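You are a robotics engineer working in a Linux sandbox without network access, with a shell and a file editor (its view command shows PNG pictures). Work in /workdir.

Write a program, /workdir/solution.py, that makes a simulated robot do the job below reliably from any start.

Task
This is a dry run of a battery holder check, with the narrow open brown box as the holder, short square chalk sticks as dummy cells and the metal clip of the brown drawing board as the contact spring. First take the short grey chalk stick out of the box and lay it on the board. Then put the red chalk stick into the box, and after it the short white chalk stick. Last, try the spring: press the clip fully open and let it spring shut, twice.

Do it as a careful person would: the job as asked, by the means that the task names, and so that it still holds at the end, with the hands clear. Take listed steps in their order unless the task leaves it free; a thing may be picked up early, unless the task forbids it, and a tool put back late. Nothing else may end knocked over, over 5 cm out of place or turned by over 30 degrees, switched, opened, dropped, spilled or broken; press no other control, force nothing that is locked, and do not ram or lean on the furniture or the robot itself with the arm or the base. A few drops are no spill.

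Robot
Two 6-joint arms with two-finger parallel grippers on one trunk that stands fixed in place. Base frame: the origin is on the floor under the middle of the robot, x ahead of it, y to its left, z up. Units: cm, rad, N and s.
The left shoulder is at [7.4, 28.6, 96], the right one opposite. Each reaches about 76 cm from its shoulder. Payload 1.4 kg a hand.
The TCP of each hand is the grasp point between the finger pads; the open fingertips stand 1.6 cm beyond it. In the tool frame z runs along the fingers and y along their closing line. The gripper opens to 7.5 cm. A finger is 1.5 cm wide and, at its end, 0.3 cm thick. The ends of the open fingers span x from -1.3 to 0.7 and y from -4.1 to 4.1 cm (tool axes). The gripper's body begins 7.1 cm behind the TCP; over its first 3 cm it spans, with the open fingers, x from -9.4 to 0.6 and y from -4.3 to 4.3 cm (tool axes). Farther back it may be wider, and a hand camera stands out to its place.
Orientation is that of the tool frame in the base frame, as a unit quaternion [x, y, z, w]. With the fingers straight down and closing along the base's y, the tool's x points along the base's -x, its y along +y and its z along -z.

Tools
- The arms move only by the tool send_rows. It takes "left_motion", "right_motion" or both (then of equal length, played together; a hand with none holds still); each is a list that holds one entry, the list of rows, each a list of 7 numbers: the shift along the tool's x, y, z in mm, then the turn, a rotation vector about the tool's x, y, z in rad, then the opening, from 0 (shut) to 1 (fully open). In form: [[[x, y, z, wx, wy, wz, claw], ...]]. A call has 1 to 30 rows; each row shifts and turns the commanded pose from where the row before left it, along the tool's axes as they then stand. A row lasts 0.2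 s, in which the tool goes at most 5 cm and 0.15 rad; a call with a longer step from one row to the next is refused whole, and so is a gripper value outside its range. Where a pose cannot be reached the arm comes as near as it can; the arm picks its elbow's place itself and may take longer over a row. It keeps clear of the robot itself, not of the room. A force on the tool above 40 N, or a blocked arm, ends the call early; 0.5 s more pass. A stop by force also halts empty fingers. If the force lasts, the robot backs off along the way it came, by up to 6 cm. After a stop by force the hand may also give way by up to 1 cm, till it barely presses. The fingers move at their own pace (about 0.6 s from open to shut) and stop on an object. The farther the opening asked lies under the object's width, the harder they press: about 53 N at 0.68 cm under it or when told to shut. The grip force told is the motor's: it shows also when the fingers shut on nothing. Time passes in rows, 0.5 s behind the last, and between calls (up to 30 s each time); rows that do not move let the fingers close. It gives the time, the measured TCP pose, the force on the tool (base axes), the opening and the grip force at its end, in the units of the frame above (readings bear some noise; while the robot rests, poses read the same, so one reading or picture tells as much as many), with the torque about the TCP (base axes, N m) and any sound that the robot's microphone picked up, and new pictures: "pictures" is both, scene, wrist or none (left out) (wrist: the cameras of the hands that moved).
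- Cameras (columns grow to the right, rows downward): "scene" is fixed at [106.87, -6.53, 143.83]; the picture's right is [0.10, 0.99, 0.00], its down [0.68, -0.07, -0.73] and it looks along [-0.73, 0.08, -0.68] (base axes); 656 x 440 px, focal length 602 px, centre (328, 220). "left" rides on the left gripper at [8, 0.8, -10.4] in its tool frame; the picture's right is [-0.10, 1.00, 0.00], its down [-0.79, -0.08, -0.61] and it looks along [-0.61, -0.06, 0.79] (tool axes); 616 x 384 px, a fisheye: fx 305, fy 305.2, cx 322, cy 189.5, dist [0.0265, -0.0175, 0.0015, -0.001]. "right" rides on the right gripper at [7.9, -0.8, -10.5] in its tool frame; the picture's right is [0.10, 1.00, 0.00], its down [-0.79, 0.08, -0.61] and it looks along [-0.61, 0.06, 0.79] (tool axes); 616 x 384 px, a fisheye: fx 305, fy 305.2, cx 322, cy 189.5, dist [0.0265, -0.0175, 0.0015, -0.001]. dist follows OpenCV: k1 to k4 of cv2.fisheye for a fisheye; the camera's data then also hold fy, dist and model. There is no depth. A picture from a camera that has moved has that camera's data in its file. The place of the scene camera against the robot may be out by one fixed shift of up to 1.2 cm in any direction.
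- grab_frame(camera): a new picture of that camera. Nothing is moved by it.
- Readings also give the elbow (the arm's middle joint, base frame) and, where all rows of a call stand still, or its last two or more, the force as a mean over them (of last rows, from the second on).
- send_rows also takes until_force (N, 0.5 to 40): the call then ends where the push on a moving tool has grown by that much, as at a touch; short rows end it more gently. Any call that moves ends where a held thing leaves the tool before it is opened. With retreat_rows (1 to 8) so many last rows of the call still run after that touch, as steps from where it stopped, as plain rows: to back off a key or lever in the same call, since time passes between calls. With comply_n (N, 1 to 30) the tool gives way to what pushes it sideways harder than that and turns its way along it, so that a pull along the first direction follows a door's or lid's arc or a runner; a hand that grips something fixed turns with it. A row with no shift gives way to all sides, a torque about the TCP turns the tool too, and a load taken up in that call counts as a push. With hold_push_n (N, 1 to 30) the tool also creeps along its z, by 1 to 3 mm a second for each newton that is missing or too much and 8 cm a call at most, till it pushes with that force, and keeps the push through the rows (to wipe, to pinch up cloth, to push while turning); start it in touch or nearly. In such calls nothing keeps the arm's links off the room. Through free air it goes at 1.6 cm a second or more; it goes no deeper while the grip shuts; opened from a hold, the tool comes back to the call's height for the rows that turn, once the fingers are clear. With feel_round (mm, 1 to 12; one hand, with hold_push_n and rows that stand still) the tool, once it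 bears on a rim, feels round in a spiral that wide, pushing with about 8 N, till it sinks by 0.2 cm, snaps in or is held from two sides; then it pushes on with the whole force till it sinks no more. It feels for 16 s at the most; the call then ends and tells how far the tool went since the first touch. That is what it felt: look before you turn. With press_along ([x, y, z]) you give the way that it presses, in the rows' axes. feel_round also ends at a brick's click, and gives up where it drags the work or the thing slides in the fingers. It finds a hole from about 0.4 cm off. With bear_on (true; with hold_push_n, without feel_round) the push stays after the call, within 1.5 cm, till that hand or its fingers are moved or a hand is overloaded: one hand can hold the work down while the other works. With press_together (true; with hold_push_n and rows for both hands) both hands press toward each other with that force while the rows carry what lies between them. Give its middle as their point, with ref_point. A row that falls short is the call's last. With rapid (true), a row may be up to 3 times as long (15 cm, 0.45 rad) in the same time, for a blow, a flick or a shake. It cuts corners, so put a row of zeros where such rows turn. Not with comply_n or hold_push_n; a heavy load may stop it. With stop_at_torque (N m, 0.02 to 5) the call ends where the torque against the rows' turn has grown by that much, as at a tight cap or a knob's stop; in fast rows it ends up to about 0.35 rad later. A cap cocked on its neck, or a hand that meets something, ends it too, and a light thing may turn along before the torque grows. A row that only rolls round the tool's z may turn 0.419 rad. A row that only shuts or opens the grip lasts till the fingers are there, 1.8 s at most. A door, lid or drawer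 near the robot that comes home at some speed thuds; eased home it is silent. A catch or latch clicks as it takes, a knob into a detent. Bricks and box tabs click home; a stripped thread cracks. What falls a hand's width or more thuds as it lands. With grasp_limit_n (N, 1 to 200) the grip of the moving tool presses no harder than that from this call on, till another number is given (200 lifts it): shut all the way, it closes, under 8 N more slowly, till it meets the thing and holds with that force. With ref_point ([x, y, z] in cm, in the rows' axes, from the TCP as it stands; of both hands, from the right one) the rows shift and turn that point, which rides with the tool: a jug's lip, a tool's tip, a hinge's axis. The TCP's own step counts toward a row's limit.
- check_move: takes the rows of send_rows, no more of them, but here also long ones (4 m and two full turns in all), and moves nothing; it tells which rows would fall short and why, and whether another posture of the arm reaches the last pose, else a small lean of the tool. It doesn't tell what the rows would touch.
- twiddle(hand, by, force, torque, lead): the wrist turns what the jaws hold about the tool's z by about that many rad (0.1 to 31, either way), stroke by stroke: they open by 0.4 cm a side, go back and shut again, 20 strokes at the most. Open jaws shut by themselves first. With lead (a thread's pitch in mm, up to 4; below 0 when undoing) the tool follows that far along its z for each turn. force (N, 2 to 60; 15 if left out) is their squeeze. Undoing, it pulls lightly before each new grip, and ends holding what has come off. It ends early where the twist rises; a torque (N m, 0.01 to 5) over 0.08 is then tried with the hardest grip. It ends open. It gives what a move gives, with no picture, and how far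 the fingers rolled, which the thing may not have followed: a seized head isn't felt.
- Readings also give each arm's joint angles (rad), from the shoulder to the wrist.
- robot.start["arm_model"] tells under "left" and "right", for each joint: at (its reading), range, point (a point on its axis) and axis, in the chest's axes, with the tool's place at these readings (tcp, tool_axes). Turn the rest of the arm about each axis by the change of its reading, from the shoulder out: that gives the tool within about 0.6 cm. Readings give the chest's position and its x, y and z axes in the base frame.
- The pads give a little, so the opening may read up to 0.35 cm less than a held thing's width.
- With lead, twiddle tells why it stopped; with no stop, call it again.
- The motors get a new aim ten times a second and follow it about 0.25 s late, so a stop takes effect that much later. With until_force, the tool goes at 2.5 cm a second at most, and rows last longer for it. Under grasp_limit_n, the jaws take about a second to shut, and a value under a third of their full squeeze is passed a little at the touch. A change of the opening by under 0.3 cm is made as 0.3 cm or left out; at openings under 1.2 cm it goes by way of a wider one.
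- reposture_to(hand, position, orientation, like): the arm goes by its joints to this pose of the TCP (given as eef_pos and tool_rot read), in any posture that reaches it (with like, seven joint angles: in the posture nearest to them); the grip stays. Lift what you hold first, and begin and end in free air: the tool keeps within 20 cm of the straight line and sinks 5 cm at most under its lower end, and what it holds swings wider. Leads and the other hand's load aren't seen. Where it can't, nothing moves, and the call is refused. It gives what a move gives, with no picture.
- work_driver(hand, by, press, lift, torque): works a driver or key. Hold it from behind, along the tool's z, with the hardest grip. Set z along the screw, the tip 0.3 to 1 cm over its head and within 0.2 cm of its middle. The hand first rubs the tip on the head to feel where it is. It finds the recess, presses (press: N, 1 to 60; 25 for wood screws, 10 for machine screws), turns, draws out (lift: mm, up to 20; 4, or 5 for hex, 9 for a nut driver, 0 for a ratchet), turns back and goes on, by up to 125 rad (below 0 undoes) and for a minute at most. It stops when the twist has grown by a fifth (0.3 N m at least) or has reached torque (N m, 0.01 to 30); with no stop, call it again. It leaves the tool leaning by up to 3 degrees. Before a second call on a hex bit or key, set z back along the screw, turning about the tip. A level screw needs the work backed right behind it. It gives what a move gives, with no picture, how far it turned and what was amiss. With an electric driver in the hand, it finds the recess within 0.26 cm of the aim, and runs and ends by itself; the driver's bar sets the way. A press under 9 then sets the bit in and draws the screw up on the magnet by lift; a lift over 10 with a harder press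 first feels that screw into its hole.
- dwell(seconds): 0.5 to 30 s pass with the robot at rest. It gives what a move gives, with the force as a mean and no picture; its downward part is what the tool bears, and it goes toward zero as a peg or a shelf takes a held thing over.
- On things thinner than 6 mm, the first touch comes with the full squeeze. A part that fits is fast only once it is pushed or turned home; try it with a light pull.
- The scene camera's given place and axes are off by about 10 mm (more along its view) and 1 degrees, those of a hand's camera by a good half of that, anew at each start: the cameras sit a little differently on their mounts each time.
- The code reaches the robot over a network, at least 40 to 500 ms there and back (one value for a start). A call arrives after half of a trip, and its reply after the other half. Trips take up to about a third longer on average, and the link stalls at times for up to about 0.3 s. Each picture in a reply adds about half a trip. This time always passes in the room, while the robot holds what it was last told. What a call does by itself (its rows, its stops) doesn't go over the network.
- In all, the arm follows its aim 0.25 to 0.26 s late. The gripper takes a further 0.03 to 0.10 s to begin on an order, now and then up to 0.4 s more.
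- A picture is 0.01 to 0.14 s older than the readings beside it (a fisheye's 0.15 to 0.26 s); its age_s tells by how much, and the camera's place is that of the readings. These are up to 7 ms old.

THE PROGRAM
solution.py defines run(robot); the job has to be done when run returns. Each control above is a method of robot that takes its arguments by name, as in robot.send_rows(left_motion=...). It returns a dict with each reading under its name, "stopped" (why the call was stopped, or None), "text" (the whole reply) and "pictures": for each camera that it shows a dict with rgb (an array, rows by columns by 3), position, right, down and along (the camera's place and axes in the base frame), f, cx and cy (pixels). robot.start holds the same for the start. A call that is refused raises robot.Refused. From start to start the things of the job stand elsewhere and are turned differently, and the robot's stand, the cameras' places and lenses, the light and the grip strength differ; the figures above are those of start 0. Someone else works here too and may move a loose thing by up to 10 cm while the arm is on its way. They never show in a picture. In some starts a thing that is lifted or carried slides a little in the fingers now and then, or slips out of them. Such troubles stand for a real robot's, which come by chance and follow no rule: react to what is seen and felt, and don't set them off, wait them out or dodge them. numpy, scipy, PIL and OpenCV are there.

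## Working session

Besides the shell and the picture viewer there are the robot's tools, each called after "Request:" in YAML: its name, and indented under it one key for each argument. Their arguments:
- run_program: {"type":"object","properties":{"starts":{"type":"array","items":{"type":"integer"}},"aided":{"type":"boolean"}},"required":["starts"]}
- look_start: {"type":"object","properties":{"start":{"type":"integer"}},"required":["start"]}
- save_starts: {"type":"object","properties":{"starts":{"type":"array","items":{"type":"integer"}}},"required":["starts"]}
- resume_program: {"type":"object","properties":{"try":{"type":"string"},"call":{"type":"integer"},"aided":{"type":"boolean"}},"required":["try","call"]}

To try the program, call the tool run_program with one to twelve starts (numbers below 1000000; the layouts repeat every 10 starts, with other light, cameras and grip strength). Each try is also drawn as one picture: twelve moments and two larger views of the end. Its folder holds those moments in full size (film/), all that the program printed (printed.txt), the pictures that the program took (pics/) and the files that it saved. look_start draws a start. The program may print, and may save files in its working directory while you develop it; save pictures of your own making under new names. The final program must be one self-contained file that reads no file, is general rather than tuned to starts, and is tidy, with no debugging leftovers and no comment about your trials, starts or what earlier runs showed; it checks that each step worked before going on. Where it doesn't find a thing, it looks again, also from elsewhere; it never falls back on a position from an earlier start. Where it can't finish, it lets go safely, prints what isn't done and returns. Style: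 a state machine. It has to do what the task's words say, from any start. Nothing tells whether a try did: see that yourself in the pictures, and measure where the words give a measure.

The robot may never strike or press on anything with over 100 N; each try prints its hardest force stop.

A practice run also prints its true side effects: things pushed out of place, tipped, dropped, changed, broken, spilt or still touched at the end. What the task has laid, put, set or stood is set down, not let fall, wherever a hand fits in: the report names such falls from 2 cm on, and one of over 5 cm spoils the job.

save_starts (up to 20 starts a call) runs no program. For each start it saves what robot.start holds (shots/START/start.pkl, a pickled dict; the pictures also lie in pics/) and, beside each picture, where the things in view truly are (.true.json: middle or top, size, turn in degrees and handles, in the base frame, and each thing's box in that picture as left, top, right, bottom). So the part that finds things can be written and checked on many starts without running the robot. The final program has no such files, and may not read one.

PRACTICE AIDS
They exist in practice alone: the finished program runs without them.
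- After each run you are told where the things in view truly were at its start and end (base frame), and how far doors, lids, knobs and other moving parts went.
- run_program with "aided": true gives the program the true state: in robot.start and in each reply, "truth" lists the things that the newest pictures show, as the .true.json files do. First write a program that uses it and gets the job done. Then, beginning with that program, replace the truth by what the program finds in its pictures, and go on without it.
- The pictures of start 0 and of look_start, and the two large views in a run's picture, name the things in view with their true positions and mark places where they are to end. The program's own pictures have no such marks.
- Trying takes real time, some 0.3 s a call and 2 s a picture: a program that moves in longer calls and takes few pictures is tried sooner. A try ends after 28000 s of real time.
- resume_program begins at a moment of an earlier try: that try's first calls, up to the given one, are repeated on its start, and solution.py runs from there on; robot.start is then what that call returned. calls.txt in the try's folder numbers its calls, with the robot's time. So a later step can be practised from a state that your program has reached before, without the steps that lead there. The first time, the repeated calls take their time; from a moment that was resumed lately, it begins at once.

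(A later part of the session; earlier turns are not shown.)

```bash
cd /workdir && cat src/e_bench.py; cat dev/debug.py dev/build.sh dev/log.sh
```

```text
# ------------------------------------------------------------------------ what lies where

class Bench:
    """The latest known places of the things on the table. The board's yaw points to its clip."""

    SURE, LIKELY = 0.6, 0.3

    def __init__(self, survey):
        self.survey, self.things = survey, {}
        self.held = None

    def support_z(self, point):
        rises = [rise for kind, rise in ((BOX, BOX_WALL), (BOARD, BOARD.height))
                 if kind in self.things and self.things[kind].inset(point) > 0]
        return self.survey.table_z + max(rises, default=0.0)

    def refit(self, view, thing, reach):
        if thing.kind not in STICKS:
            return fit(view, thing.at_height(self.survey.table_z), reach)
        return self.within_walls(fit(view, thing.at_height(self.support_z(thing.foot)), reach, self.things.get(BOX)))

    def within_walls(self, stick):
        """A stick in the box, moved as far as it takes to lie between the walls, which may hide its ends."""
        box = self.things.get(BOX)
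        if box is None or box.inset(stick.foot) < 0.3:
            return stick
        room = np.array([BOX.length, BOX.width]) / 2 - BOX_WALL
        askew = wrap(stick.yaw - box.yaw - np.pi / 2, np.pi)
        if stick.kind is GREY and abs(askew) < 0.15:
            stick = replace(stick, yaw=stick.yaw - askew)
        middle = box.local(stick.foot)
        play = np.maximum(room - (box.local(stick.corners()) - middle)[:, :2].max(0), 0)
        return replace(stick, foot=box.world([*np.clip(middle[:2], -play, play), middle[2]]))

    def sightings(self, view, kind, middle, half_size):
        """What looks like the kind of thing in a square of the table, the most convincing first."""
        found = [self.refit(view, guess, 0.6 if kind in STICKS else 1.5)
                 for guess in candidates(view, kind, middle, half_size, self.survey.table_z)]
        if kind is BOARD:
            found = [facing_clip(view, board) for board in found]
        found = [thing for thing in found if thing.score > self.LIKELY and thing.seen > 0.3 and self.plausible(thing)]
        return sorted(found, key=lambda thing: -thing.score)

    def plausible(self, thing):
        if min(arm.radius(thing.foot) for arm in self.survey.kinematics.values()) > FARTHEST:
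            return False
        if thing.kind not in STICKS:
            return True
        on_clip = thing.kind is not RED and any(part.inset(thing.foot) > -0.5 for part in self.clip_parts())
        return not on_clip and all(other.inset(thing.foot) < 0 for other in self.other_sticks(thing.kind)
                                   if other.score > self.SURE)

    def update(self, view):
        """Follows the things that a wrist picture shows well, and forgets those that have left their place."""
        for kind in (BOARD, BOX, *STICKS):
            thing = self.things.get(kind)
            if thing is None or kind is self.held or np.linalg.norm((thing.foot - view.place)[:2]) > 20 + kind.length / 2:
                continue
            fitted = self.refit(view, thing, 1.2)
            if fitted.seen < (0.2 if kind is BOARD else 0.45):
                continue
            if fitted.score > self.SURE:
                self.things[kind] = fitted
            elif not self.discover(view, kind, thing.foot, 14) and fitted.seen > 0.7 and fitted.score < self.LIKELY:
                del self.things[kind]

    def discover(self, view, kind, middle, half_size):
        """Takes the thing's place from a picture if that is beyond doubt."""
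        for thing in self.sightings(view, kind, middle, half_size + kind.length / 2)[:1]:
            if thing.score > self.SURE and thing.seen > 0.45:
                self.things[kind] = thing
                return True
        return False

    def other_sticks(self, kind):
        return [self.things[other] for other in STICKS if other is not kind and other in self.things]

    def clip_parts(self):
        return [self.things[BOARD].part(*part) for part in CLIP_PARTS] if BOARD in self.things else []

    def obstacles(self, kind):
        """All that stands up around a stick."""
        things = self.other_sticks(kind) + self.clip_parts()
        if BOX in self.things:
            x, y = (BOX.length - BOX_WALL) / 2, (BOX.width - BOX_WALL) / 2
            things += [self.things[BOX].part(sign * x, 0, BOX_WALL, BOX.width, BOX.height) for sign in (-1, 1)]
            things += [self.things[BOX].part(0, sign * y, BOX.length, BOX_WALL, BOX.height) for sign in (-1, 1)]
        return things

    def in_place(self, kind):
        """Whether a stick lies wholly in or on what it is meant for."""
        stick, home = self.things.get(kind), self.things.get(HOMES[kind])
        if stick is None or home is None:
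            return False
        return home.inset(stick.corners()).min() > (1.0 if home.kind is BOARD else -0.1)


def clearance(points, obstacles):
    return min((obstacle.gap(points) for obstacle in obstacles), default=np.inf)


@dataclass(frozen=True)
class Grip:
    """How to take a stick: `ahead` is how far its middle lies beyond the fingertips."""

    stance: Stance
    opening: float
    ahead: float


def plan_grip(arm, bench, stick):
    """The reachable grip across a stick that leaves the fingers most room."""
    obstacles, options = bench.obstacles(stick.kind), []
    if BOARD in bench.things and bench.things[BOARD].inset(stick.foot) < 0:
        obstacles.append(bench.things[BOARD])
    for heading in (wrap(stick.yaw), wrap(stick.yaw + np.pi)):
        facing = np.cos(heading - arm.kinematics.bearing(stick.foot)) > 0.7
        least_pitch = 0.3 if stick.kind is GREY and facing else 0.0
        middle = arm.reaching(Stance(stick.foot, heading, least_pitch), headroom=LOW_HOVER)
        if middle is None:
            continue
        for ahead, opening in itertools.product(np.arange(-1.5, 1.6, 0.25), (2.8, 2.0, 1.5)):
            stance = middle.moved(-ahead * unit(heading)).resting_on(stick.foot[2], opening)
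            room = min(clearance(stance.fingers(opening), obstacles), 0.8)
            merit = (room + 0.15 * opening - 0.2 * abs(ahead) - abs(middle.roll)
                     - 0.05 * abs(heading - arm.stance.heading))
            options.append((merit, Grip(stance, opening, ahead)))
    if not options:
        raise Setback(f"the {stick.kind.name} is out of reach")
    return max(options, key=lambda option: option[0])[1]


def plan_into_box(arm, bench, kind, grip):
    """The stance that lays the held stick along the box, clear of all else and toward one end."""
    box, obstacles, options = bench.things[BOX], bench.obstacles(kind), []
    floor = bench.support_z(box.foot)
    for heading, end in itertools.product((wrap(box.yaw), wrap(box.yaw + np.pi)), (-1, 1)):
        farthest = box.world([4.0 * end, 0, 0]) + [0.7, 0, 0] - grip.ahead * unit(heading)
        leaned = arm.reaching(Stance(farthest, heading, grip.stance.pitch), LOW_HOVER)
        if leaned is None:
            continue
        for along, across in itertools.product(np.arange(0, 4.3, 0.25), np.arange(-1.25, 1.3, 0.25)):
            stick = Thing(kind, box.world([along * end, across, BOX_WALL]), heading)
            stance = replace(leaned, tip=stick.foot - grip.ahead * unit(heading)).resting_on(floor, STICK_SIDE)
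            edges = np.linspace(stick.corners()[:4], stick.corners()[4:], 20).reshape(-1, 3)
            rooms = np.array([clearance(edges, obstacles), clearance(stance.fingers(LOOSE_OPENING), obstacles)])
            merit = (min(rooms.min(), 0.8) + 0.1 * np.minimum(rooms, 1.2).sum() + 0.15 * along * (kind is RED)
                     - 0.5 * abs(leaned.roll) - 3 * (leaned.pitch - grip.stance.pitch)
                     - 0.02 * abs(heading - arm.stance.heading))
            options.append((merit, stance))
    if not options:
        raise Setback("the box is out of reach")
    return max(options, key=lambda option: option[0])[1]


def plan_onto_board(arm, bench, kind, grip):
    """The reachable stance that lays the held stick nearest to the board's middle."""
    board, obstacles = bench.things[BOARD], bench.obstacles(kind)
    spots = [board.world([x, y, BOARD.height]) for x in np.arange(-12, 12.1, 1.5) for y in np.arange(-7.5, 7.6, 1.5)]
    spots = sorted((spot for spot in spots if clearance(spot[None], obstacles) > 5.5),
                   key=lambda spot: -board.inset(spot) + 0.01 * np.linalg.norm(spot - board.foot))
    for more_pitch in (0.0, 0.12, 0.25):
        for spot in spots:
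            heading = arm.kinematics.bearing(spot)
            stance = Stance(spot - grip.ahead * unit(heading), heading, grip.stance.pitch + more_pitch)
            if all(arm.solve(stance.moved(shift)) is not None for shift in (LOW_HOVER * UP, unit(heading))):
                return stance.resting_on(spot[2], STICK_SIDE)
    raise Setback("the board is out of reach")




# ---- development only
import pickle, time
np.set_printoptions(precision=2,suppress=True,linewidth=220)
OUT=open('out.txt','w'); VIEWS=[]
NAMES={'willow charcoal box':BOX,'grey pastel stick':GREY,'sanguine pastel stick':RED,'white pastel stick':WHITE,'drawing board':BOARD}
def say(*a): print(*a,file=OUT,flush=True)
def show(t): return '%s %.1f %.1f y%.0f s%.2f v%.2f'%(t.kind.name[:4],t.foot[0],t.foot[1],np.degrees(t.yaw),t.score,t.seen)
def DEBUG(tag,*a):
    if tag=='look':
        view,job=a; S=job.survey
        say('  look#%d t%.0f'%(len(VIEWS),job.arm.reply['time_s']),job.arm.tip-[0,0,S.table_z],'err',job.arm.tip-job.arm.stance.tip,'m',[len(m[2]) for k,m in S.matches.items() if k[0] is view],'tz %.2f'%S.table_z,'|',' | '.join(show(t) for t in job.bench.things.values()))
        tr=[t for t in job.arm.reply.get('truth',[]) if t['name'] in NAMES and 'centre' in t]
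        if tr: say('      true:',' | '.join('%s %s y%s t%s'%(t['name'][:4],t['centre'],t['yaw'],t.get('tilt')) for t in tr))
        VIEWS.append(dict(pic=job.arm.reply['pictures'][view.side],side=view.side,q=view.q,opening=view.opening,place=view.place,axes=view.axes,tcp=view.tcp,tool=view.tool,table_z=S.table_z,things={t.kind.name:(t.foot,t.yaw,t.score) for t in job.bench.things.values()},truth=tr,held=job.bench.held and job.bench.held.name))
    else: say('  ',tag,*[show(x) if isinstance(x,Thing) else np.round(x,2) for x in a])
def _wrap(name):
    f=getattr(Job,name)
    def g(self):
        a=self.arm; say(name,self.kind and self.kind.name,'t%.0f'%a.reply['time_s'],'tip',a.tip-[0,0,self.survey.table_z],'w',a.opening,a.squeeze,'hpr',np.degrees([a.stance.heading,a.stance.pitch,a.stance.roll]),'F',a.reply[a.side+'_force'])
        try: return f(self)
        except Exception as e: say('  !!',repr(e)); raise
    g.__name__=name; setattr(Job,name,g)
for _n in "begin choose_step recover finish give_up find_stick align_with_stick grasp lift carry set_down find_clip press_clip release_clip".split(): _wrap(_n)
_run=run
def run(robot):
    try: _run(robot)
    finally: pickle.dump(VIEWS,open('views.pkl','wb'))
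#!/bin/bash
cd /workdir; cat src/a_geometry.py <(echo; echo) src/b_views.py <(echo; echo) src/c_things.py src/d_arm.py "$@" > solution.py
#!/bin/bash
# compact view of a run's log: log.sh RUN [first,last]
grep -v "true:" /workdir/runs/$1*/out.txt | sed -e 's/ stick//' -e 's/  */ /g' -e 's/\[ /[/g' -e 's/ \]/]/g' | cut -c1-${3:-150} | sed -n "${2:-1,400}p"
```

```bash
cd /workdir && cat src/f_job.py
```

```text
# --------------------------------------------------------------------------------------- job

class Job:
    """The state machine: each state is a method that returns the next one, or None at the end."""

    TRIES = 10

    def __init__(self, robot):
        self.robot = robot
        kinematics = {side: Kinematics(robot.start, side) for side in ("left", "right")}
        self.survey = Survey(kinematics)
        self.arms = {side: Arm(robot, side, self.survey) for side in kinematics}
        self.bench = Bench(self.survey)
        self.arm = self.arms["right"]
        self.kind = self.grip = self.target = None
        self.laid, self.presses, self.setbacks = [], 0, 0

    def run(self):
        state = self.begin
        while state:
            try:
                state = state()
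            except (Setback, self.robot.Refused) as reason:
                print(f"setback in {state.__name__}: {reason}")
                self.setbacks += 1
                state = self.recover if self.setbacks <= self.TRIES else self.give_up

    # States of the job as a whole.

    def begin(self):
        for arm in self.arms.values():
            arm.park()
            arm.settle_aim()
        self.survey.begin(View(self.robot.grab_frame(camera="scene")["pictures"]["scene"]))
        for kind in (BOARD, BOX):
            self.bench.discover(self.survey.scene, kind, WORK_MIDDLE, WORK_HALF_SIZE)
        box = self.bench.things.get(BOX)
        self.calibrate(box.foot + [-8, -5, 0] if box else WORK_MIDDLE + [0, -18, 0])
        for kind in (BOARD, BOX, *STICKS):
            self.bench.things.pop(kind, None)
            for view in self.survey.views:
                if self.bench.discover(view, kind, WORK_MIDDLE, WORK_HALF_SIZE):
                    break
        return self.choose_step

    def choose_step(self):
        self.kind = next((kind for kind in STICKS if kind not in self.laid), None)
        if self.kind:
            return self.find_stick
        return self.find_clip if self.presses < 2 else self.finish

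    def recover(self):
        """Frees the hand and takes the job up again where it stands."""
        self.let_go()
        return self.choose_step if self.survey.views else self.begin

    def finish(self):
        for arm in self.arms.values():
            arm.park()
        print("The job is done.")

    def give_up(self):
        with suppress(Setback, self.robot.Refused):
            self.let_go()
            self.arm.park()
        undone = [f"{kind.name} to the {HOMES[kind].name}" for kind in STICKS if kind not in self.laid]
        print("Not done:", ", ".join(undone + [f"{2 - self.presses} of 2 presses of the clip"] * (self.presses < 2)))

    # States that move a stick.

    def find_stick(self):
        self.take_arm(self.arms["right"])
        self.inspect(self.kind)
        if self.bench.in_place(self.kind):
            self.laid.append(self.kind)
            self.setbacks = 0
            return self.choose_step
        if HOMES[self.kind] not in self.bench.things:
            self.inspect(HOMES[self.kind])
            return self.find_stick
        return self.align_with_stick

    def align_with_stick(self):
        self.grip = plan_grip(self.arm, self.bench, self.known(self.kind))
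        for _ in range(4):
            hover = self.grip.stance.moved(LOW_HOVER * UP)
            hover = hover.at_height(max(hover.tip[2], self.level_over(hover.tip, hover.tip)))
            self.arm.travel(hover, self.survey.table_z + HIGH_HOVER, speed=8.0, opening=self.grip.opening)
            self.look()
            self.grip = plan_grip(self.arm, self.bench, self.known(self.kind))
            if self.is_over(self.grip.stance):
                return self.grasp
        raise Setback(f"the hand does not come to rest over the {self.kind.name}")

    def grasp(self):
        self.arm.claw = self.grip.opening
        if self.arm.touch_down(self.grip.stance) > 0.9:
            raise Setback(f"the fingers do not get down beside the {self.kind.name}")
        self.arm.let_up()
        self.arm.pinch()
        self.check_hold()
        self.bench.held = self.kind
        return self.lift

    def lift(self):
        self.arm.rise(self.survey.table_z + LOW_HOVER, speed=4.0)
        self.look_at_hold()
        return self.carry

    def carry(self):
        plan = plan_onto_board if HOMES[self.kind] is BOARD else plan_into_box
        for attempt in range(5):
            self.known(HOMES[self.kind])
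            self.target = plan(self.arm, self.bench, self.kind, self.grip)
            if attempt and self.is_over(self.target):
                return self.set_down
            level = self.level_over(self.arm.tip, self.target.tip)
            self.arm.travel(self.target.at_height(self.level_over(self.target.tip, self.target.tip)), level, speed=8.0)
            self.look_at_hold()
        raise Setback(f"the hand does not come to rest over the {HOMES[self.kind].name}")

    def set_down(self):
        if self.arm.touch_down(self.target) > 1.0:
            raise Setback(f"the {self.kind.name} does not get down to the {HOMES[self.kind].name}")
        self.release()
        return self.find_stick

    # States that try the clip.

    def find_clip(self):
        self.take_arm(self.arms["left"])
        if BOARD not in self.bench.things:
            self.inspect(BOARD)
        self.calibrate(self.known(BOARD).world([BOARD.length / 2, 0, 0]))
        for attempt in range(5):
            board = self.known(BOARD)
            self.target = self.arm.reaching(Stance(board.world(CLIP_TOUCH), wrap(board.yaw)), headroom=LOW_HOVER)
            if self.target is None:
                raise Setback("the clip is out of reach")
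            if attempt and self.is_over(self.target):
                return self.press_clip
            self.arm.travel(self.target.moved(2.0 * UP), self.survey.table_z + HIGH_HOVER, speed=8.0, opening=0.0)
            self.look()
        raise Setback("the hand does not come to rest over the clip")

    def press_clip(self):
        board = self.known(BOARD)
        self.arm.touch_down(self.target)
        shut = jaw_height(self.arm.picture(), board)
        heights = [self.arm.tip[2]]
        for depth in np.arange(2.0, DEEPEST_AIM, 1.0):
            share = ramp(heights[0] - heights[-1], -0.3, CLIP_STROKE[1])
            self.arm.bear(self.target.moved((0.2 + share * CLIP_STROKE[0]) * unit(board.yaw) - depth * UP), 3.0)
            heights.append(self.arm.tip[2])
            rise = jaw_height(self.arm.picture(), board) - shut
            DEBUG("press", depth, board.local(self.arm.tip), rise)
            if heights[-1] < self.target.tip[2] - CLIP_STROKE[1] - 0.9:
                raise Setback("the fingers slid off the clip")
            if len(heights) > 2 and rise > 0.9 and heights[-3] - heights[-1] < 0.25:
                return self.release_clip
        raise Setback("the clip does not open fully")

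    def release_clip(self):
        self.arm.go(self.target.moved(2.5 * UP), speed=20.0)
        height = jaw_height(self.look(), self.known(BOARD))
        DEBUG("released", height)
        if not abs(height - JAW_SHUT) < 0.6:
            raise Setback("the clip is not seen shut")
        self.presses += 1
        return self.choose_step

    # Looking.

    def look(self):
        view = self.arm.surveyed_picture()
        self.bench.update(view)
        DEBUG("look", view, self)
        return view

    def known(self, kind):
        if kind not in self.bench.things:
            raise Setback(f"the {kind.name} is not where it was")
        return self.bench.things[kind]

    def look_down_on(self, point, height, turned=0.0):
        heading = self.arm.kinematics.bearing(point) + turned
        tip = np.r_[point[:2], self.survey.table_z + height] - 0.4 * height * unit(heading)
        self.arm.travel(Stance(tip, heading), self.survey.table_z + HIGH_HOVER, opening=FULL_OPENING)
        return self.look()

    def calibrate(self, point):
        """Takes pictures around a point till the arm and its camera are well known."""
        for shift, height, turned in CALIBRATION_VIEWS:
            if self.survey.knows(self.arm.side):
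                return
            self.look_down_on(point + np.multiply(shift, [1, self.arm.outside, 1]), height, turned * self.arm.outside)
            self.take_scale()
        if not self.survey.knows(self.arm.side):
            raise Setback(f"the {self.arm.side} hand's pictures do not match the scene")

    def take_scale(self):
        boards = self.bench.sightings(self.survey.scene, BOARD, WORK_MIDDLE, WORK_HALF_SIZE + BOARD.length / 2)
        if boards and boards[0].score > Bench.SURE:
            self.survey.set_scale(fit(self.survey.scene, boards[0], 1.0, free_scale=True).scale)

    def inspect(self, kind):
        """Sees a thing from close by, searching the table for it if it is not where it was."""
        for point, turned in self.places_to_look(kind):
            view = self.look_down_on(point, HIGH_HOVER, turned)
            if self.bench.discover(view, kind, point, 14):
                return
            self.bench.things.pop(kind, None)
        raise Setback(f"the {kind.name} is not to be seen")

    def places_to_look(self, kind):
        if kind in self.bench.things:
            yield self.bench.things[kind].foot, 0.0
        self.arm.park()
        scene = self.survey.scene_view(self.robot.grab_frame(camera="scene")["pictures"]["scene"])
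        for big in (BOARD, BOX):
            self.bench.discover(scene, big, WORK_MIDDLE, WORK_HALF_SIZE)
        for thing in self.bench.sightings(scene, kind, WORK_MIDDLE, WORK_HALF_SIZE):
            yield thing.foot, 0.0

    def look_at_hold(self):
        """Checks that the stick is still held, and sees how far it has slid along the fingers."""
        self.check_hold()
        view, heading = self.look(), self.arm.stance.heading
        tip = view.tcp + view.tool @ TIP
        stick = fit(view, Thing(self.kind, tip + self.grip.ahead * unit(heading), heading), 1.2)
        DEBUG("hold", stick, (stick.foot - tip) @ unit(heading), self.grip.ahead)
        if stick.score > Bench.SURE and stick.seen > 0.3:
            self.grip = replace(self.grip, ahead=(stick.foot - tip) @ unit(heading))
        self.bench.things[self.kind] = Thing(self.kind, tip + self.grip.ahead * unit(heading), heading)

    # Handling.

    def take_arm(self, arm):
        if arm is not self.arm:
            self.arm.park()
            self.arm = arm

    def is_over(self, stance):
        return (np.linalg.norm((stance.tip - self.arm.tip)[:2]) < 0.8
                and abs(stance.heading - self.arm.stance.heading) < 0.15)

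    def level_over(self, start, end):
        """The lowest height at which a held stick clears the box and the clip between two points."""
        way = np.linspace(start, end, 40)
        near_clip = any(part.inset(way).max() > -3.5 for part in self.bench.clip_parts()[1:])
        return self.survey.table_z + (OVER_CLIP if near_clip else LOW_HOVER)

    def check_hold(self):
        if self.arm.squeeze < HOLD_FORCE:
            raise Setback(f"the {self.kind.name} is not held")

    def release(self):
        heading = self.arm.stance.heading
        self.bench.things[self.kind] = Thing(self.kind, self.arm.tip + self.grip.ahead * unit(heading), heading)
        self.bench.held = None
        self.arm.let_up()
        self.arm.set_opening(LOOSE_OPENING)
        self.arm.rise(self.survey.table_z + LOW_HOVER, speed=4.0)

    def let_go(self):
        """Sets down what the hand holds, right where it is, and lifts the hand into free air."""
        if self.bench.held and self.arm.squeeze > HOLD_FORCE:
            here = replace(self.arm.stance, tip=self.arm.tip)
            self.arm.touch_down(here.resting_on(self.bench.support_z(here.tip), STICK_SIDE))
            self.release()
        elif self.bench.held:
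            self.bench.things[self.kind] = Thing(self.kind, self.arm.tip, self.arm.stance.heading)
        elif self.arm.opening > 0.1:
            self.arm.set_opening(max(self.arm.opening, LOOSE_OPENING))
        self.bench.held = None
        self.arm.rise(self.survey.table_z + HIGH_HOVER, speed=6.0)
        if not self.arm.aim_known:
            self.arm.settle_aim()


def run(robot):
    Job(robot).run()
```

```bash
cd /workdir && ls runs/029_start0 runs/029_start0/film; dev/log.sh 029 1,400 190; cat runs/029_start0/printed.txt
```

```text
runs/029_start0:
calls.txt
film
film.png
out.txt
pics
printed.txt
solution.py
views.pkl

runs/029_start0/film:
00_0s.png
01_16s.png
02_39s.png
03_57s.png
04_78s.png
05_99s.png
06_129s.png
07_153s.png
08_183s.png
09_202s.png
10_256s.png
11_294s.png
begin None t0 tip [29.62 -15.16 22.79] w 7.49 0.0 hpr [0. 0. 0.] F [0.0, 0.0, -1.0]
 look#0 t13 [45.68 -27.2 15.13] err [0.09 -0.08 -0.32] m [147] tz 75.55 | boar 51.1 14.3 y-86 s1.00 v0.78 | box 64.6 -19.7 y91 s0.99 v1.00
 look#1 t17 [54.72 -26.83 10.77] err [0.35 -0.34 -0.29] m [108, 95] tz 75.41 | boar 51.1 14.3 y-86 s1.00 v0.78 | box 63.5 -19.1 y91 s0.98 v0.86
 look#2 t24 [56.83 -24.12 7.76] err [-0.18 0.66 -0.16] m [92, 91, 87] tz 75.53 | boar 51.1 14.3 y-86 s1.00 v0.78 | box 63.3 -18.9 y90 s0.99 v0.94
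choose_step None t24 tip [56.82 -24.11 7.78] w 7.49 0.1 hpr [-36.53 0. 0.] F [6.6, 0.2, 0.1]
find_stick grey t24 tip [56.82 -24.11 7.78] w 7.49 0.1 hpr [-36.53 0. 0.] F [6.6, 0.2, 0.1]
 look#3 t30 [60.75 -20.08 6.96] err [0.33 -0.62 0.17] m [69, 75, 88] tz 75.71 | boar 50.2 15.5 y-87 s1.00 v0.78 | box 63.3 -19.2 y90 s0.98 v0.99 | grey 63.3 -19.1 y-0 s0.86 v0.75 | red 44.1 
align_with_stick grey t30 tip [60.75 -20.08 6.96] w 7.49 0.1 hpr [10.99 0. 0.] F [1.9, 0.2, 1.0]
 look#4 t34 [63.36 -19.04 3.57] err [0.09 0.14 0.13] m [48, 83, 65] tz 75.75 | boar 50.2 15.5 y-87 s1.00 v0.78 | box 63.3 -19.1 y90 s0.97 v0.92 | grey 63.3 -19.1 y-0 s0.90 v0.63 | red 44.1 -
grasp grey t34 tip [63.36 -19.04 3.57] w 2.84 0.0 hpr [-0.26 24.06 0.] F [-7.3, -2.1, 1.1]
lift grey t42 tip [63.37 -19.06 0.64] w 0.65 3.5 hpr [-0.22 24.06 0.] F [0.5, 0.7, -0.3]
 look#5 t45 [63.32 -19.19 2.72] err [-0.05 -0.13 -0.35] m [50, 83, 64] tz 75.78 | boar 50.2 15.5 y-87 s1.00 v0.78 | box 63.4 -19.2 y90 s0.98 v0.92 | grey 63.3 -19.1 y-0 s0.90 v0.63 | red 44.
 hold grey 63.1 -19.3 y-2 s0.88 v0.25 -0.25 0.0
carry grey t45 tip [63.32 -19.19 2.72] w 0.65 3.1 hpr [-0.22 24.06 0.] F [-5.6, -0.9, 0.5]
 look#6 t53 [47.4 9.26 2.88] err [-0.16 -0.04 -0.22] m [] tz 75.78 | boar 50.2 15.5 y-87 s1.00 v0.78 | box 63.4 -19.2 y90 s0.98 v0.92 | grey 63.3 -19.2 y-0 s0.00 v0.00 | red 44.1 -14.9 y132 
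 hold grey 47.1 8.7 y44 s1.00 v0.30 -0.59 0.0
set_down grey t53 tip [47.4 9.26 2.88] w 0.65 3.7 hpr [43.43 24.06 0.] F [1.3, 1.6, 1.9]
find_stick grey t60 tip [47.81 9.27 2.33] w 1.22 0.1 hpr [43.43 24.06 0.] F [-4.6, -4.2, -0.7]
 look#7 t63 [45.85 7.21 6.54] err [-0.11 -0.3 -0.33] m [20, 10] tz 75.90 | boar 50.1 15.3 y-87 s0.67 v0.57 | box 63.4 -19.2 y90 s0.98 v0.92 | grey 48.0 9.5 y44 s1.00 v1.00 | red 44.1 -14.9 y
choose_step grey t63 tip [45.85 7.21 6.54] w 7.49 0.1 hpr [43.22 0. 0.] F [5.9, 5.4, 1.1]
find_stick red t63 tip [45.85 7.21 6.54] w 7.49 0.1 hpr [43.22 0. 0.] F [5.9, 5.4, 1.1]
 look#8 t68 [41.57 -15.83 7.17] err [0.12 0.13 0.27] m [131, 113, 41] tz 76.00 | boar 50.1 15.3 y-87 s0.67 v0.57 | box 63.4 -19.2 y90 s0.98 v0.92 | grey 48.0 9.5 y44 s1.00 v1.00 | red 44.0 -
align_with_stick red t68 tip [41.57 -15.83 7.17] w 7.49 0.1 hpr [21.67 0. 0.] F [3.7, 1.5, -1.2]
 look#9 t74 [44.08 -15.31 2.96] err [0.1 -0.09 -0.09] m [69, 19] tz 76.05 | boar 50.1 15.3 y-87 s0.67 v0.57 | box 63.4 -19.2 y90 s0.98 v0.92 | grey 48.0 9.5 y44 s1.00 v1.00 | red 44.0 -15.2 
grasp red t74 tip [44.08 -15.31 2.96] w 2.84 0.0 hpr [-47.04 0. 0.] F [-0.3, 0.7, 1.7]
lift red t90 tip [43.79 -15.24 0.04] w 0.65 3.2 hpr [-47.05 0. 0.] F [-0.6, -0.8, 0.7]
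 look#10 t93 [44. -15.35 3.15] err [0.21 -0.1 0.12] m [72, 18, 50] tz 76.13 | boar 50.1 15.3 y-87 s0.67 v0.57 | box 63.4 -19.2 y90 s0.98 v0.92 | grey 48.0 9.5 y44 s1.00 v1.00 | red 44.0 -15.
 hold red 44.1 -15.5 y-46 s0.96 v0.35 0.14 0.0
carry red t93 tip [44. -15.35 3.15] w 0.65 2.9 hpr [-47.05 0. 0.] F [3.1, 0.3, -0.9]
 look#11 t100 [63.5 -22.15 3.19] err [-0.11 0.17 0.18] m [70, 14, 15] tz 76.21 | boar 50.1 15.3 y-87 s0.67 v0.57 | box 63.2 -18.9 y89 s0.86 v0.63 | grey 48.0 9.5 y44 s1.00 v1.00 | red 44.1 -
 hold red 63.2 -22.3 y-91 s0.89 v0.32 0.1 0.14
set_down red t100 tip [63.5 -22.15 3.19] w 0.65 3.4 hpr [-89.94 0. 13.75] F [-6.9, -0.8, 0.6]
find_stick red t109 tip [63.96 -21.89 2.82] w 1.22 0.0 hpr [-90.53 0. 13.75] F [-2.5, -0.2, -0.1]
 look#12 t114 [60.75 -22.57 5.93] err [-0.24 -0.2 -1.07] m [79, 78, 71] tz 76.22 | boar 50.1 15.3 y-87 s0.67 v0.57 | box 63.2 -19.2 y89 s0.96 v0.91 | grey 48.0 9.5 y44 s1.00 v1.00 | red 63.7
choose_step red t114 tip [60.75 -22.57 5.93] w 7.49 0.1 hpr [7.93 0. 0.] F [5.1, 1.6, 0.0]
find_stick white t114 tip [60.75 -22.57 5.93] w 7.49 0.1 hpr [7.93 0. 0.] F [5.1, 1.6, 0.0]
 look#13 t118 [49.83 -21.01 6.96] err [0.01 0.04 -0.05] m [124, 55, 33] tz 76.21 | boar 50.1 15.3 y-87 s0.67 v0.57 | box 63.3 -19.2 y90 s0.97 v0.76 | grey 48.0 9.5 y44 s1.00 v1.00 | red 63.7
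align_with_stick white t118 tip [49.83 -21.01 6.96] w 7.49 0.1 hpr [11.6 0. 0.] F [6.2, 0.1, -0.5]
 look#14 t122 [52.78 -20.22 3.2] err [-0.03 0.14 0.1] m [136, 109, 76] tz 76.25 | boar 50.0 15.2 y-86 s0.97 v0.25 | box 63.3 -19.2 y90 s0.97 v0.76 | grey 48.0 9.5 y44 s1.00 v1.00 | red 63.7 
grasp white t122 tip [52.78 -20.22 3.2] w 2.81 0.1 hpr [3.05 3.44 0.] F [0.1, 0.4, 1.2]
lift white t129 tip [52.79 -20.23 0.13] w 0.65 1.9 hpr [3.02 3.44 0.] F [-6.2, -1.2, 0.1]
 look#15 t132 [52.68 -20.38 2.87] err [-0.1 -0.15 -0.21] m [139, 112, 80] tz 76.27 | boar 50.0 15.2 y-86 s0.99 v0.23 | box 63.3 -19.2 y90 s0.97 v0.76 | grey 48.0 9.5 y44 s1.00 v1.00 | red 63
 hold whit 52.9 -20.4 y2 s1.00 v0.28 0.18 0.0
carry white t132 tip [52.68 -20.38 2.87] w 0.65 2.4 hpr [3.02 3.44 0.] F [0.0, -0.6, -2.4]
 look#16 t139 [63.94 -15.67 3.43] err [0.18 -0.2 0.27] m [66, 44, 8] tz 76.21 | boar 50.0 15.2 y-86 s0.99 v0.23 | box 63.3 -19.2 y90 s0.97 v0.76 | grey 48.0 9.5 y44 s1.00 v1.00 | red 63.7 -2
 hold whit 63.6 -15.6 y-94 s1.00 v0.31 -0.08 0.0
set_down white t139 tip [63.94 -15.67 3.43] w 0.65 2.0 hpr [-89.71 3.44 17.19] F [-4.5, -0.5, 1.2]
find_stick white t147 tip [64.17 -15.53 2.83] w 1.22 0.1 hpr [-89.71 3.44 17.19] F [-6.7, -1.7, -0.5]
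 look#17 t153 [61.19 -16.2 6.35] err [-0.07 -0.08 -0.63] m [54, 72, 85] tz 76.23 | boar 50.1 15.3 y-86 s0.97 v0.29 | box 63.4 -19.1 y89 s0.97 v1.00 | grey 48.0 9.5 y44 s1.00 v1.00 | red 63.9
 look#18 t165 [61. -16.13 6.94] err [-0.01 0.04 -0.03] m [58, 84, 61] tz 76.26 | boar 50.1 15.3 y-86 s0.98 v0.32 | box 63.4 -19.1 y89 s0.97 v1.00 | grey 48.0 9.5 y44 s1.00 v1.00 | red 63.9 -
 !! Setback("a pose is out of the right arm's reach")
recover white t165 tip [61. -16.13 6.94] w 7.45 0.1 hpr [14.15 0. 0.] F [-7.0, -2.1, -0.6]
choose_step white t168 tip [60.96 -16.14 6.88] w 7.45 0.0 hpr [14.15 0. 0.] F [3.9, -0.1, -1.1]
find_stick white t168 tip [60.96 -16.14 6.88] w 7.45 0.0 hpr [14.15 0. 0.] F [3.9, -0.1, -1.1]
 look#19 t180 [60.81 -16.11 6.95] err [-0.19 0.06 -0.03] m [60, 86, 61] tz 76.28 | boar 50.0 15.3 y-86 s0.98 v0.32 | box 63.4 -19.1 y89 s0.97 v1.00 | grey 48.0 9.5 y44 s1.00 v1.00 | red 63.9
 !! Setback("a pose is out of the right arm's reach")
recover white t180 tip [60.81 -16.11 6.95] w 7.45 0.1 hpr [14.15 0. 0.] F [-7.7, -2.3, -1.1]
choose_step white t183 tip [60.76 -16.13 6.74] w 7.45 0.0 hpr [14.15 0. 0.] F [6.7, 1.5, -0.3]
find_stick white t183 tip [60.76 -16.13 6.74] w 7.45 0.0 hpr [14.15 0. 0.] F [6.7, 1.5, -0.3]
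 look#20 t194 [60.97 -16.07 6.85] err [-0.02 0.1 -0.13] m [59, 85, 61] tz 76.30 | boar 50.0 15.3 y-86 s0.99 v0.32 | box 63.4 -19.1 y89 s0.97 v1.00 | grey 48.0 9.5 y44 s1.00 v1.00 | red 63.8 
 !! Setback("a pose is out of the right arm's reach")
recover white t194 tip [60.97 -16.07 6.85] w 7.45 0.0 hpr [14.16 0. 0.] F [-4.8, -1.0, -0.2]
choose_step white t197 tip [60.78 -16.12 6.55] w 7.45 0.0 hpr [14.16 0. 0.] F [7.2, 2.5, -0.7]
find_stick white t197 tip [60.78 -16.12 6.55] w 7.45 0.0 hpr [14.16 0. 0.] F [7.2, 2.5, -0.7]
 look#21 t209 [60.92 -15.98 7.23] err [-0.05 0.16 0.26] m [57, 84, 61] tz 76.32 | boar 50.0 15.2 y-86 s0.99 v0.32 | box 63.4 -19.1 y89 s0.98 v1.00 | grey 48.0 9.5 y44 s1.00 v1.00 | red 63.8 
choose_step white t209 tip [60.92 -15.98 7.23] w 7.45 0.0 hpr [14.19 0. 0.] F [-7.5, -2.0, 0.2]
find_clip None t209 tip [60.92 -15.98 7.23] w 7.45 0.0 hpr [14.19 0. 0.] F [-7.5, -2.0, 0.2]
 look#22 t220 [41.63 3.25 15.07] err [0.24 -0.13 0.06] m [45, 14] tz 76.31 | boar 50.0 15.2 y-86 s0.99 v0.32 | box 63.4 -19.1 y89 s0.98 v1.00 | grey 48.0 9.1 y43 s0.99 v1.00 | red 63.8 -22.1
 look#23 t225 [51.03 -0.08 10.94] err [-0.06 -0.25 -0.04] m [65, 45, 36] tz 76.33 | boar 50.0 15.2 y-86 s0.99 v0.32 | box 63.4 -19.1 y89 s0.98 v1.00 | grey 48.0 9.1 y43 s0.99 v1.00 | red 63.
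 look#24 t231 [50.86 -0.84 7.76] err [-0.16 -0.17 -0.3] m [65, 29, 13] tz 76.26 | boar 50.0 15.0 y-86 s1.00 v0.25 | box 63.4 -19.1 y89 s0.98 v1.00 | grey 48.0 9.1 y44 s1.00 v1.00 | red 63.8 
 look#25 t238 [51.23 -1.73 4.91] err [0.18 0.47 -0.38] m [53, 47, 31] tz 76.23 | boar 50.0 15.0 y-86 s1.00 v0.25 | box 63.4 -19.1 y89 s0.98 v1.00 | grey 48.0 9.1 y44 s1.00 v1.00 | red 63.8 -
press_clip None t238 tip [51.23 -1.73 4.91] w 0.0 40.7 hpr [-86.39 17.19 6.88] F [3.0, -1.2, 0.1]
 press 2.0 [17.33 -0.06 3.22] 0.02
 press 3.0 [17.54 0. 2.96] 0.27
 press 4.0 [17.58 -0.02 2.79] 0.35
 press 5.0 [17.88 0.02 2.46] 0.78
 press 6.0 [18.08 -0.03 1.9] 1.26
 press 7.0 [18.6 0.59 1.87] 1.2
 press 8.0 [18.6 0.62 1.88] 1.17
release_clip None t258 tip [51.75 -3.51 1.91] w 0.0 40.2 hpr [-86.39 17.19 6.88] F [-7.3, 5.6, 18.2]
 look#26 t261 [51.03 -2.39 5.75] err [-0.02 -0.18 -0.04] m [54, 43, 29] tz 76.22 | boar 50.0 15.0 y-86 s1.00 v0.25 | box 63.4 -19.1 y89 s0.98 v1.00 | grey 48.0 9.1 y44 s1.00 v1.00 | red 63.8
 released 1.17
choose_step None t261 tip [51.03 -2.39 5.75] w 0.0 40.9 hpr [-86.39 17.19 6.88] F [0.3, -1.1, -0.7]
find_clip None t261 tip [51.03 -2.39 5.75] w 0.0 40.9 hpr [-86.39 17.19 6.88] F [0.3, -1.1, -0.7]
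 look#27 t264 [50.95 -2.28 5.] err [-0.1 -0.08 -0.31] m [49, 41, 27] tz 76.21 | boar 50.0 15.0 y-86 s1.00 v0.25 | box 63.4 -19.1 y89 s0.98 v1.00 | grey 48.0 9.1 y44 s1.00 v1.00 | red 63.8 -2
press_clip None t264 tip [50.95 -2.28 5.] w 0.0 41.1 hpr [-86.39 17.19 6.88] F [4.0, -4.1, -0.1]
 press 2.0 [17.61 -0.11 3.12] -0.02
 press 3.0 [17.61 -0.13 3.] -0.05
 press 4.0 [17.75 -0.09 2.87] 0.09
 press 5.0 [18.1 -0.05 2.3] 0.77
 press 6.0 [18.42 -0.04 1.78] 1.27
 press 7.0 [18.84 0.44 1.72] 1.17
 press 8.0 [18.87 0.46 1.67] 1.15
release_clip None t285 tip [51.61 -3.79 1.73] w 0.0 40.9 hpr [-86.39 17.19 6.88] F [-7.9, 5.8, 18.0]
 look#28 t288 [50.96 -2.04 5.56] err [-0.09 0.16 -0.25] m [46, 38, 27] tz 76.21 | boar 50.0 15.0 y-86 s1.00 v0.25 | box 63.4 -19.1 y89 s0.98 v1.00 | grey 48.0 9.1 y44 s1.00 v1.00 | red 63.8 
 released 1.15
choose_step None t288 tip [50.96 -2.04 5.56] w 0.0 41.1 hpr [-86.39 17.19 6.88] F [3.0, -2.8, -1.6]
finish None t288 tip [50.96 -2.04 5.56] w 0.0 41.1 hpr [-86.39 17.19 6.88] F [3.0, -2.8, -1.6]
setback in find_stick: a pose is out of the right arm's reach
setback in find_stick: a pose is out of the right arm's reach
setback in find_stick: a pose is out of the right arm's reach
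The job is done.
```

View /workdir/runs/029_start0/film.png

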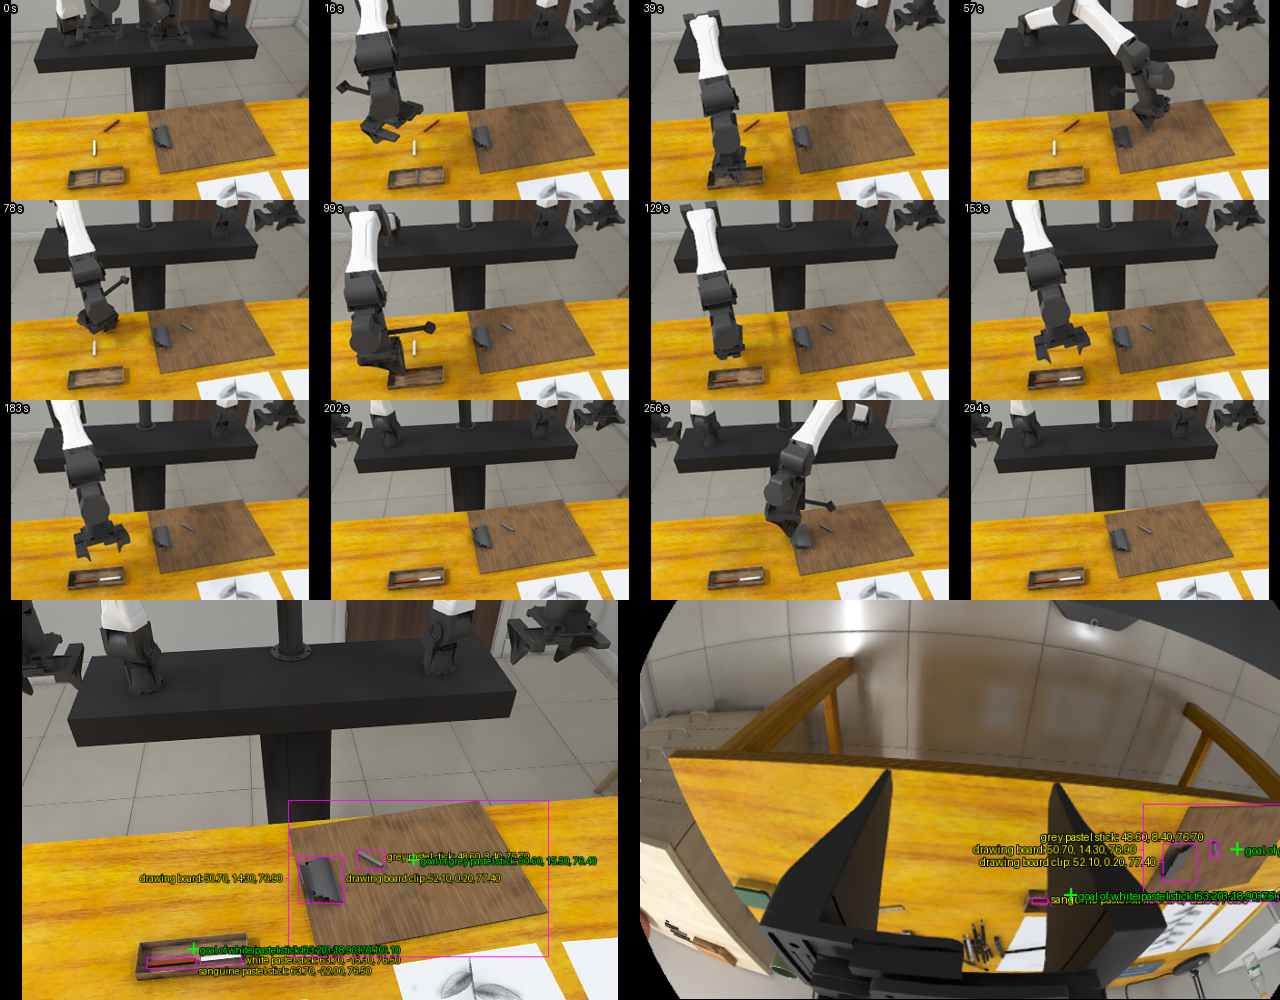

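```bash
cd /workdir && cat dev/sheet.py; ls runs/029_start0/pics | head -100 | tr '\n' ' '; grep "look#1[7-9]\|look#2[01]" -A1 runs/029_start0/out.txt | cut -c60-420
```

```text
import cv2,numpy as np,sys,glob
# sheet.py run pattern first last [cols] [scale]
run,pat=sys.argv[1:3]; a,b=int(sys.argv[3]),int(sys.argv[4]); cols=int(sys.argv[5]) if len(sys.argv)>5 else 2; sc=float(sys.argv[6]) if len(sys.argv)>6 else 1
F=[f for f in sorted(glob.glob(f'runs/{run}/pics/*{pat}*.png')) if a<=int(f.split('/')[-1][:3])<=b]
im=[]
for f in F:
    i=cv2.resize(cv2.imread(f),(int(616*sc),int(384*sc)),interpolation=cv2.INTER_AREA); cv2.putText(i,f.split('/')[-1][:-4],(5,15),0,0.5,(255,255,0),1); im.append(i)
while len(im)%cols: im.append(im[0]*0)
cv2.imwrite('tmp/a.png',np.vstack([np.hstack(im[i:i+cols]) for i in range(0,len(im),cols)])); print(len(F))
000_left.json 000_left.png 000_right.json 000_right.png 000_scene.json 000_scene.png 006_scene.json 006_scene.png 008_right.json 008_right.png 011_right.json 011_right.png 014_right.json 014_right.png 017_right.json 017_right.png 019_right.json 019_right.png 030_right.json 030_right.png 033_right.json 033_right.png 041_right.json 041_right.png 044_right.json 044_right.png 047_right.json 047_right.png 064_right.json 064_right.png 067_right.json 067_right.png 075_right.json 075_right.png 077_right.json 077_right.png 080_right.json 080_right.png 087_right.json 087_right.png 090_right.json 090_right.png 097_right.json 097_right.png 100_scene.json 100_scene.png 102_right.json 102_right.png 107_scene.json 107_scene.png 109_right.json 109_right.png 114_scene.json 114_scene.png 116_right.json 116_right.png 121_scene.json 121_scene.png 123_right.json 123_right.png 127_left.json 127_left.png 129_left.json 129_left.png 132_left.json 132_left.png 134_left.json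 134_left.png 136_left.json 136_left.png 139_left.json 139_left.png 141_left.json 141_left.png 143_left.json 143_left.png 145_left.json 145_left.png 147_left.json 147_left.png 149_left.json 149_left.png 152_left.json 152_left.png 154_left.json 154_left.png 156_left.json 156_left.png 158_left.json 158_left.png 161_left.json 161_left.png 163_left.json 163_left.png 165_left.json 165_left.png 167_left.json 167_left.png 169_left.json 169_left.png 3] m [54, 72, 85] tz 76.23 | boar 50.1 15.3 y-86 s0.97 v0.29 | box 63.4 -19.1 y89 s0.97 v1.00 | grey 48.0 9.5 y44 s1.00 v1.00 | red  63.9 -22.2 y89 s0.89 v1.00 | whit 64.0 -15.4 y-90 s0.00 v0.00
22.0, 76.5] y-90.0 t0 | whit [63.7, -15.3, 76.5] y-90.0 t0 | will [63.2, -18.9, 76.9] y-90.0 t0
3] m [58, 84, 61] tz 76.26 | boar 50.1 15.3 y-86 s0.98 v0.32 | box 63.4 -19.1 y89 s0.97 v1.00 | grey 48.0 9.5 y44 s1.00 v1.00 | red  63.9 -22.2 y89 s0.86 v1.00
22.0, 76.5] y-90.0 t0 | whit [63.7, -15.3, 76.5] y-90.0 t0 | will [63.2, -18.9, 76.9] y-90.0 t0

3] m [60, 86, 61] tz 76.28 | boar 50.0 15.3 y-86 s0.98 v0.32 | box 63.4 -19.1 y89 s0.97 v1.00 | grey 48.0 9.5 y44 s1.00 v1.00 | red  63.9 -22.2 y89 s0.87 v1.00
22.0, 76.5] y-90.0 t0 | whit [63.7, -15.3, 76.5] y-90.0 t0 | will [63.2, -18.9, 76.9] y-90.0 t0

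3] m [59, 85, 61] tz 76.30 | boar 50.0 15.3 y-86 s0.99 v0.32 | box 63.4 -19.1 y89 s0.97 v1.00 | grey 48.0 9.5 y44 s1.00 v1.00 | red  63.8 -22.1 y89 s0.87 v1.00
22.0, 76.5] y-90.0 t0 | whit [63.7, -15.3, 76.5] y-90.0 t0 | will [63.2, -18.9, 76.9] y-90.0 t0

6] m [57, 84, 61] tz 76.32 | boar 50.0 15.2 y-86 s0.99 v0.32 | box 63.4 -19.1 y89 s0.98 v1.00 | grey 48.0 9.5 y44 s1.00 v1.00 | red  63.8 -22.1 y89 s0.87 v1.00
22.0, 76.5] y-90.0 t0 | whit [63.7, -15.3, 76.5] y-90.0 t0 | will [63.2, -18.9, 76.9] y-90.0 t0
```

```bash
cd /workdir && python dev/sheet.py 029_start0 right 97 123 2 1
```

```text
5
```

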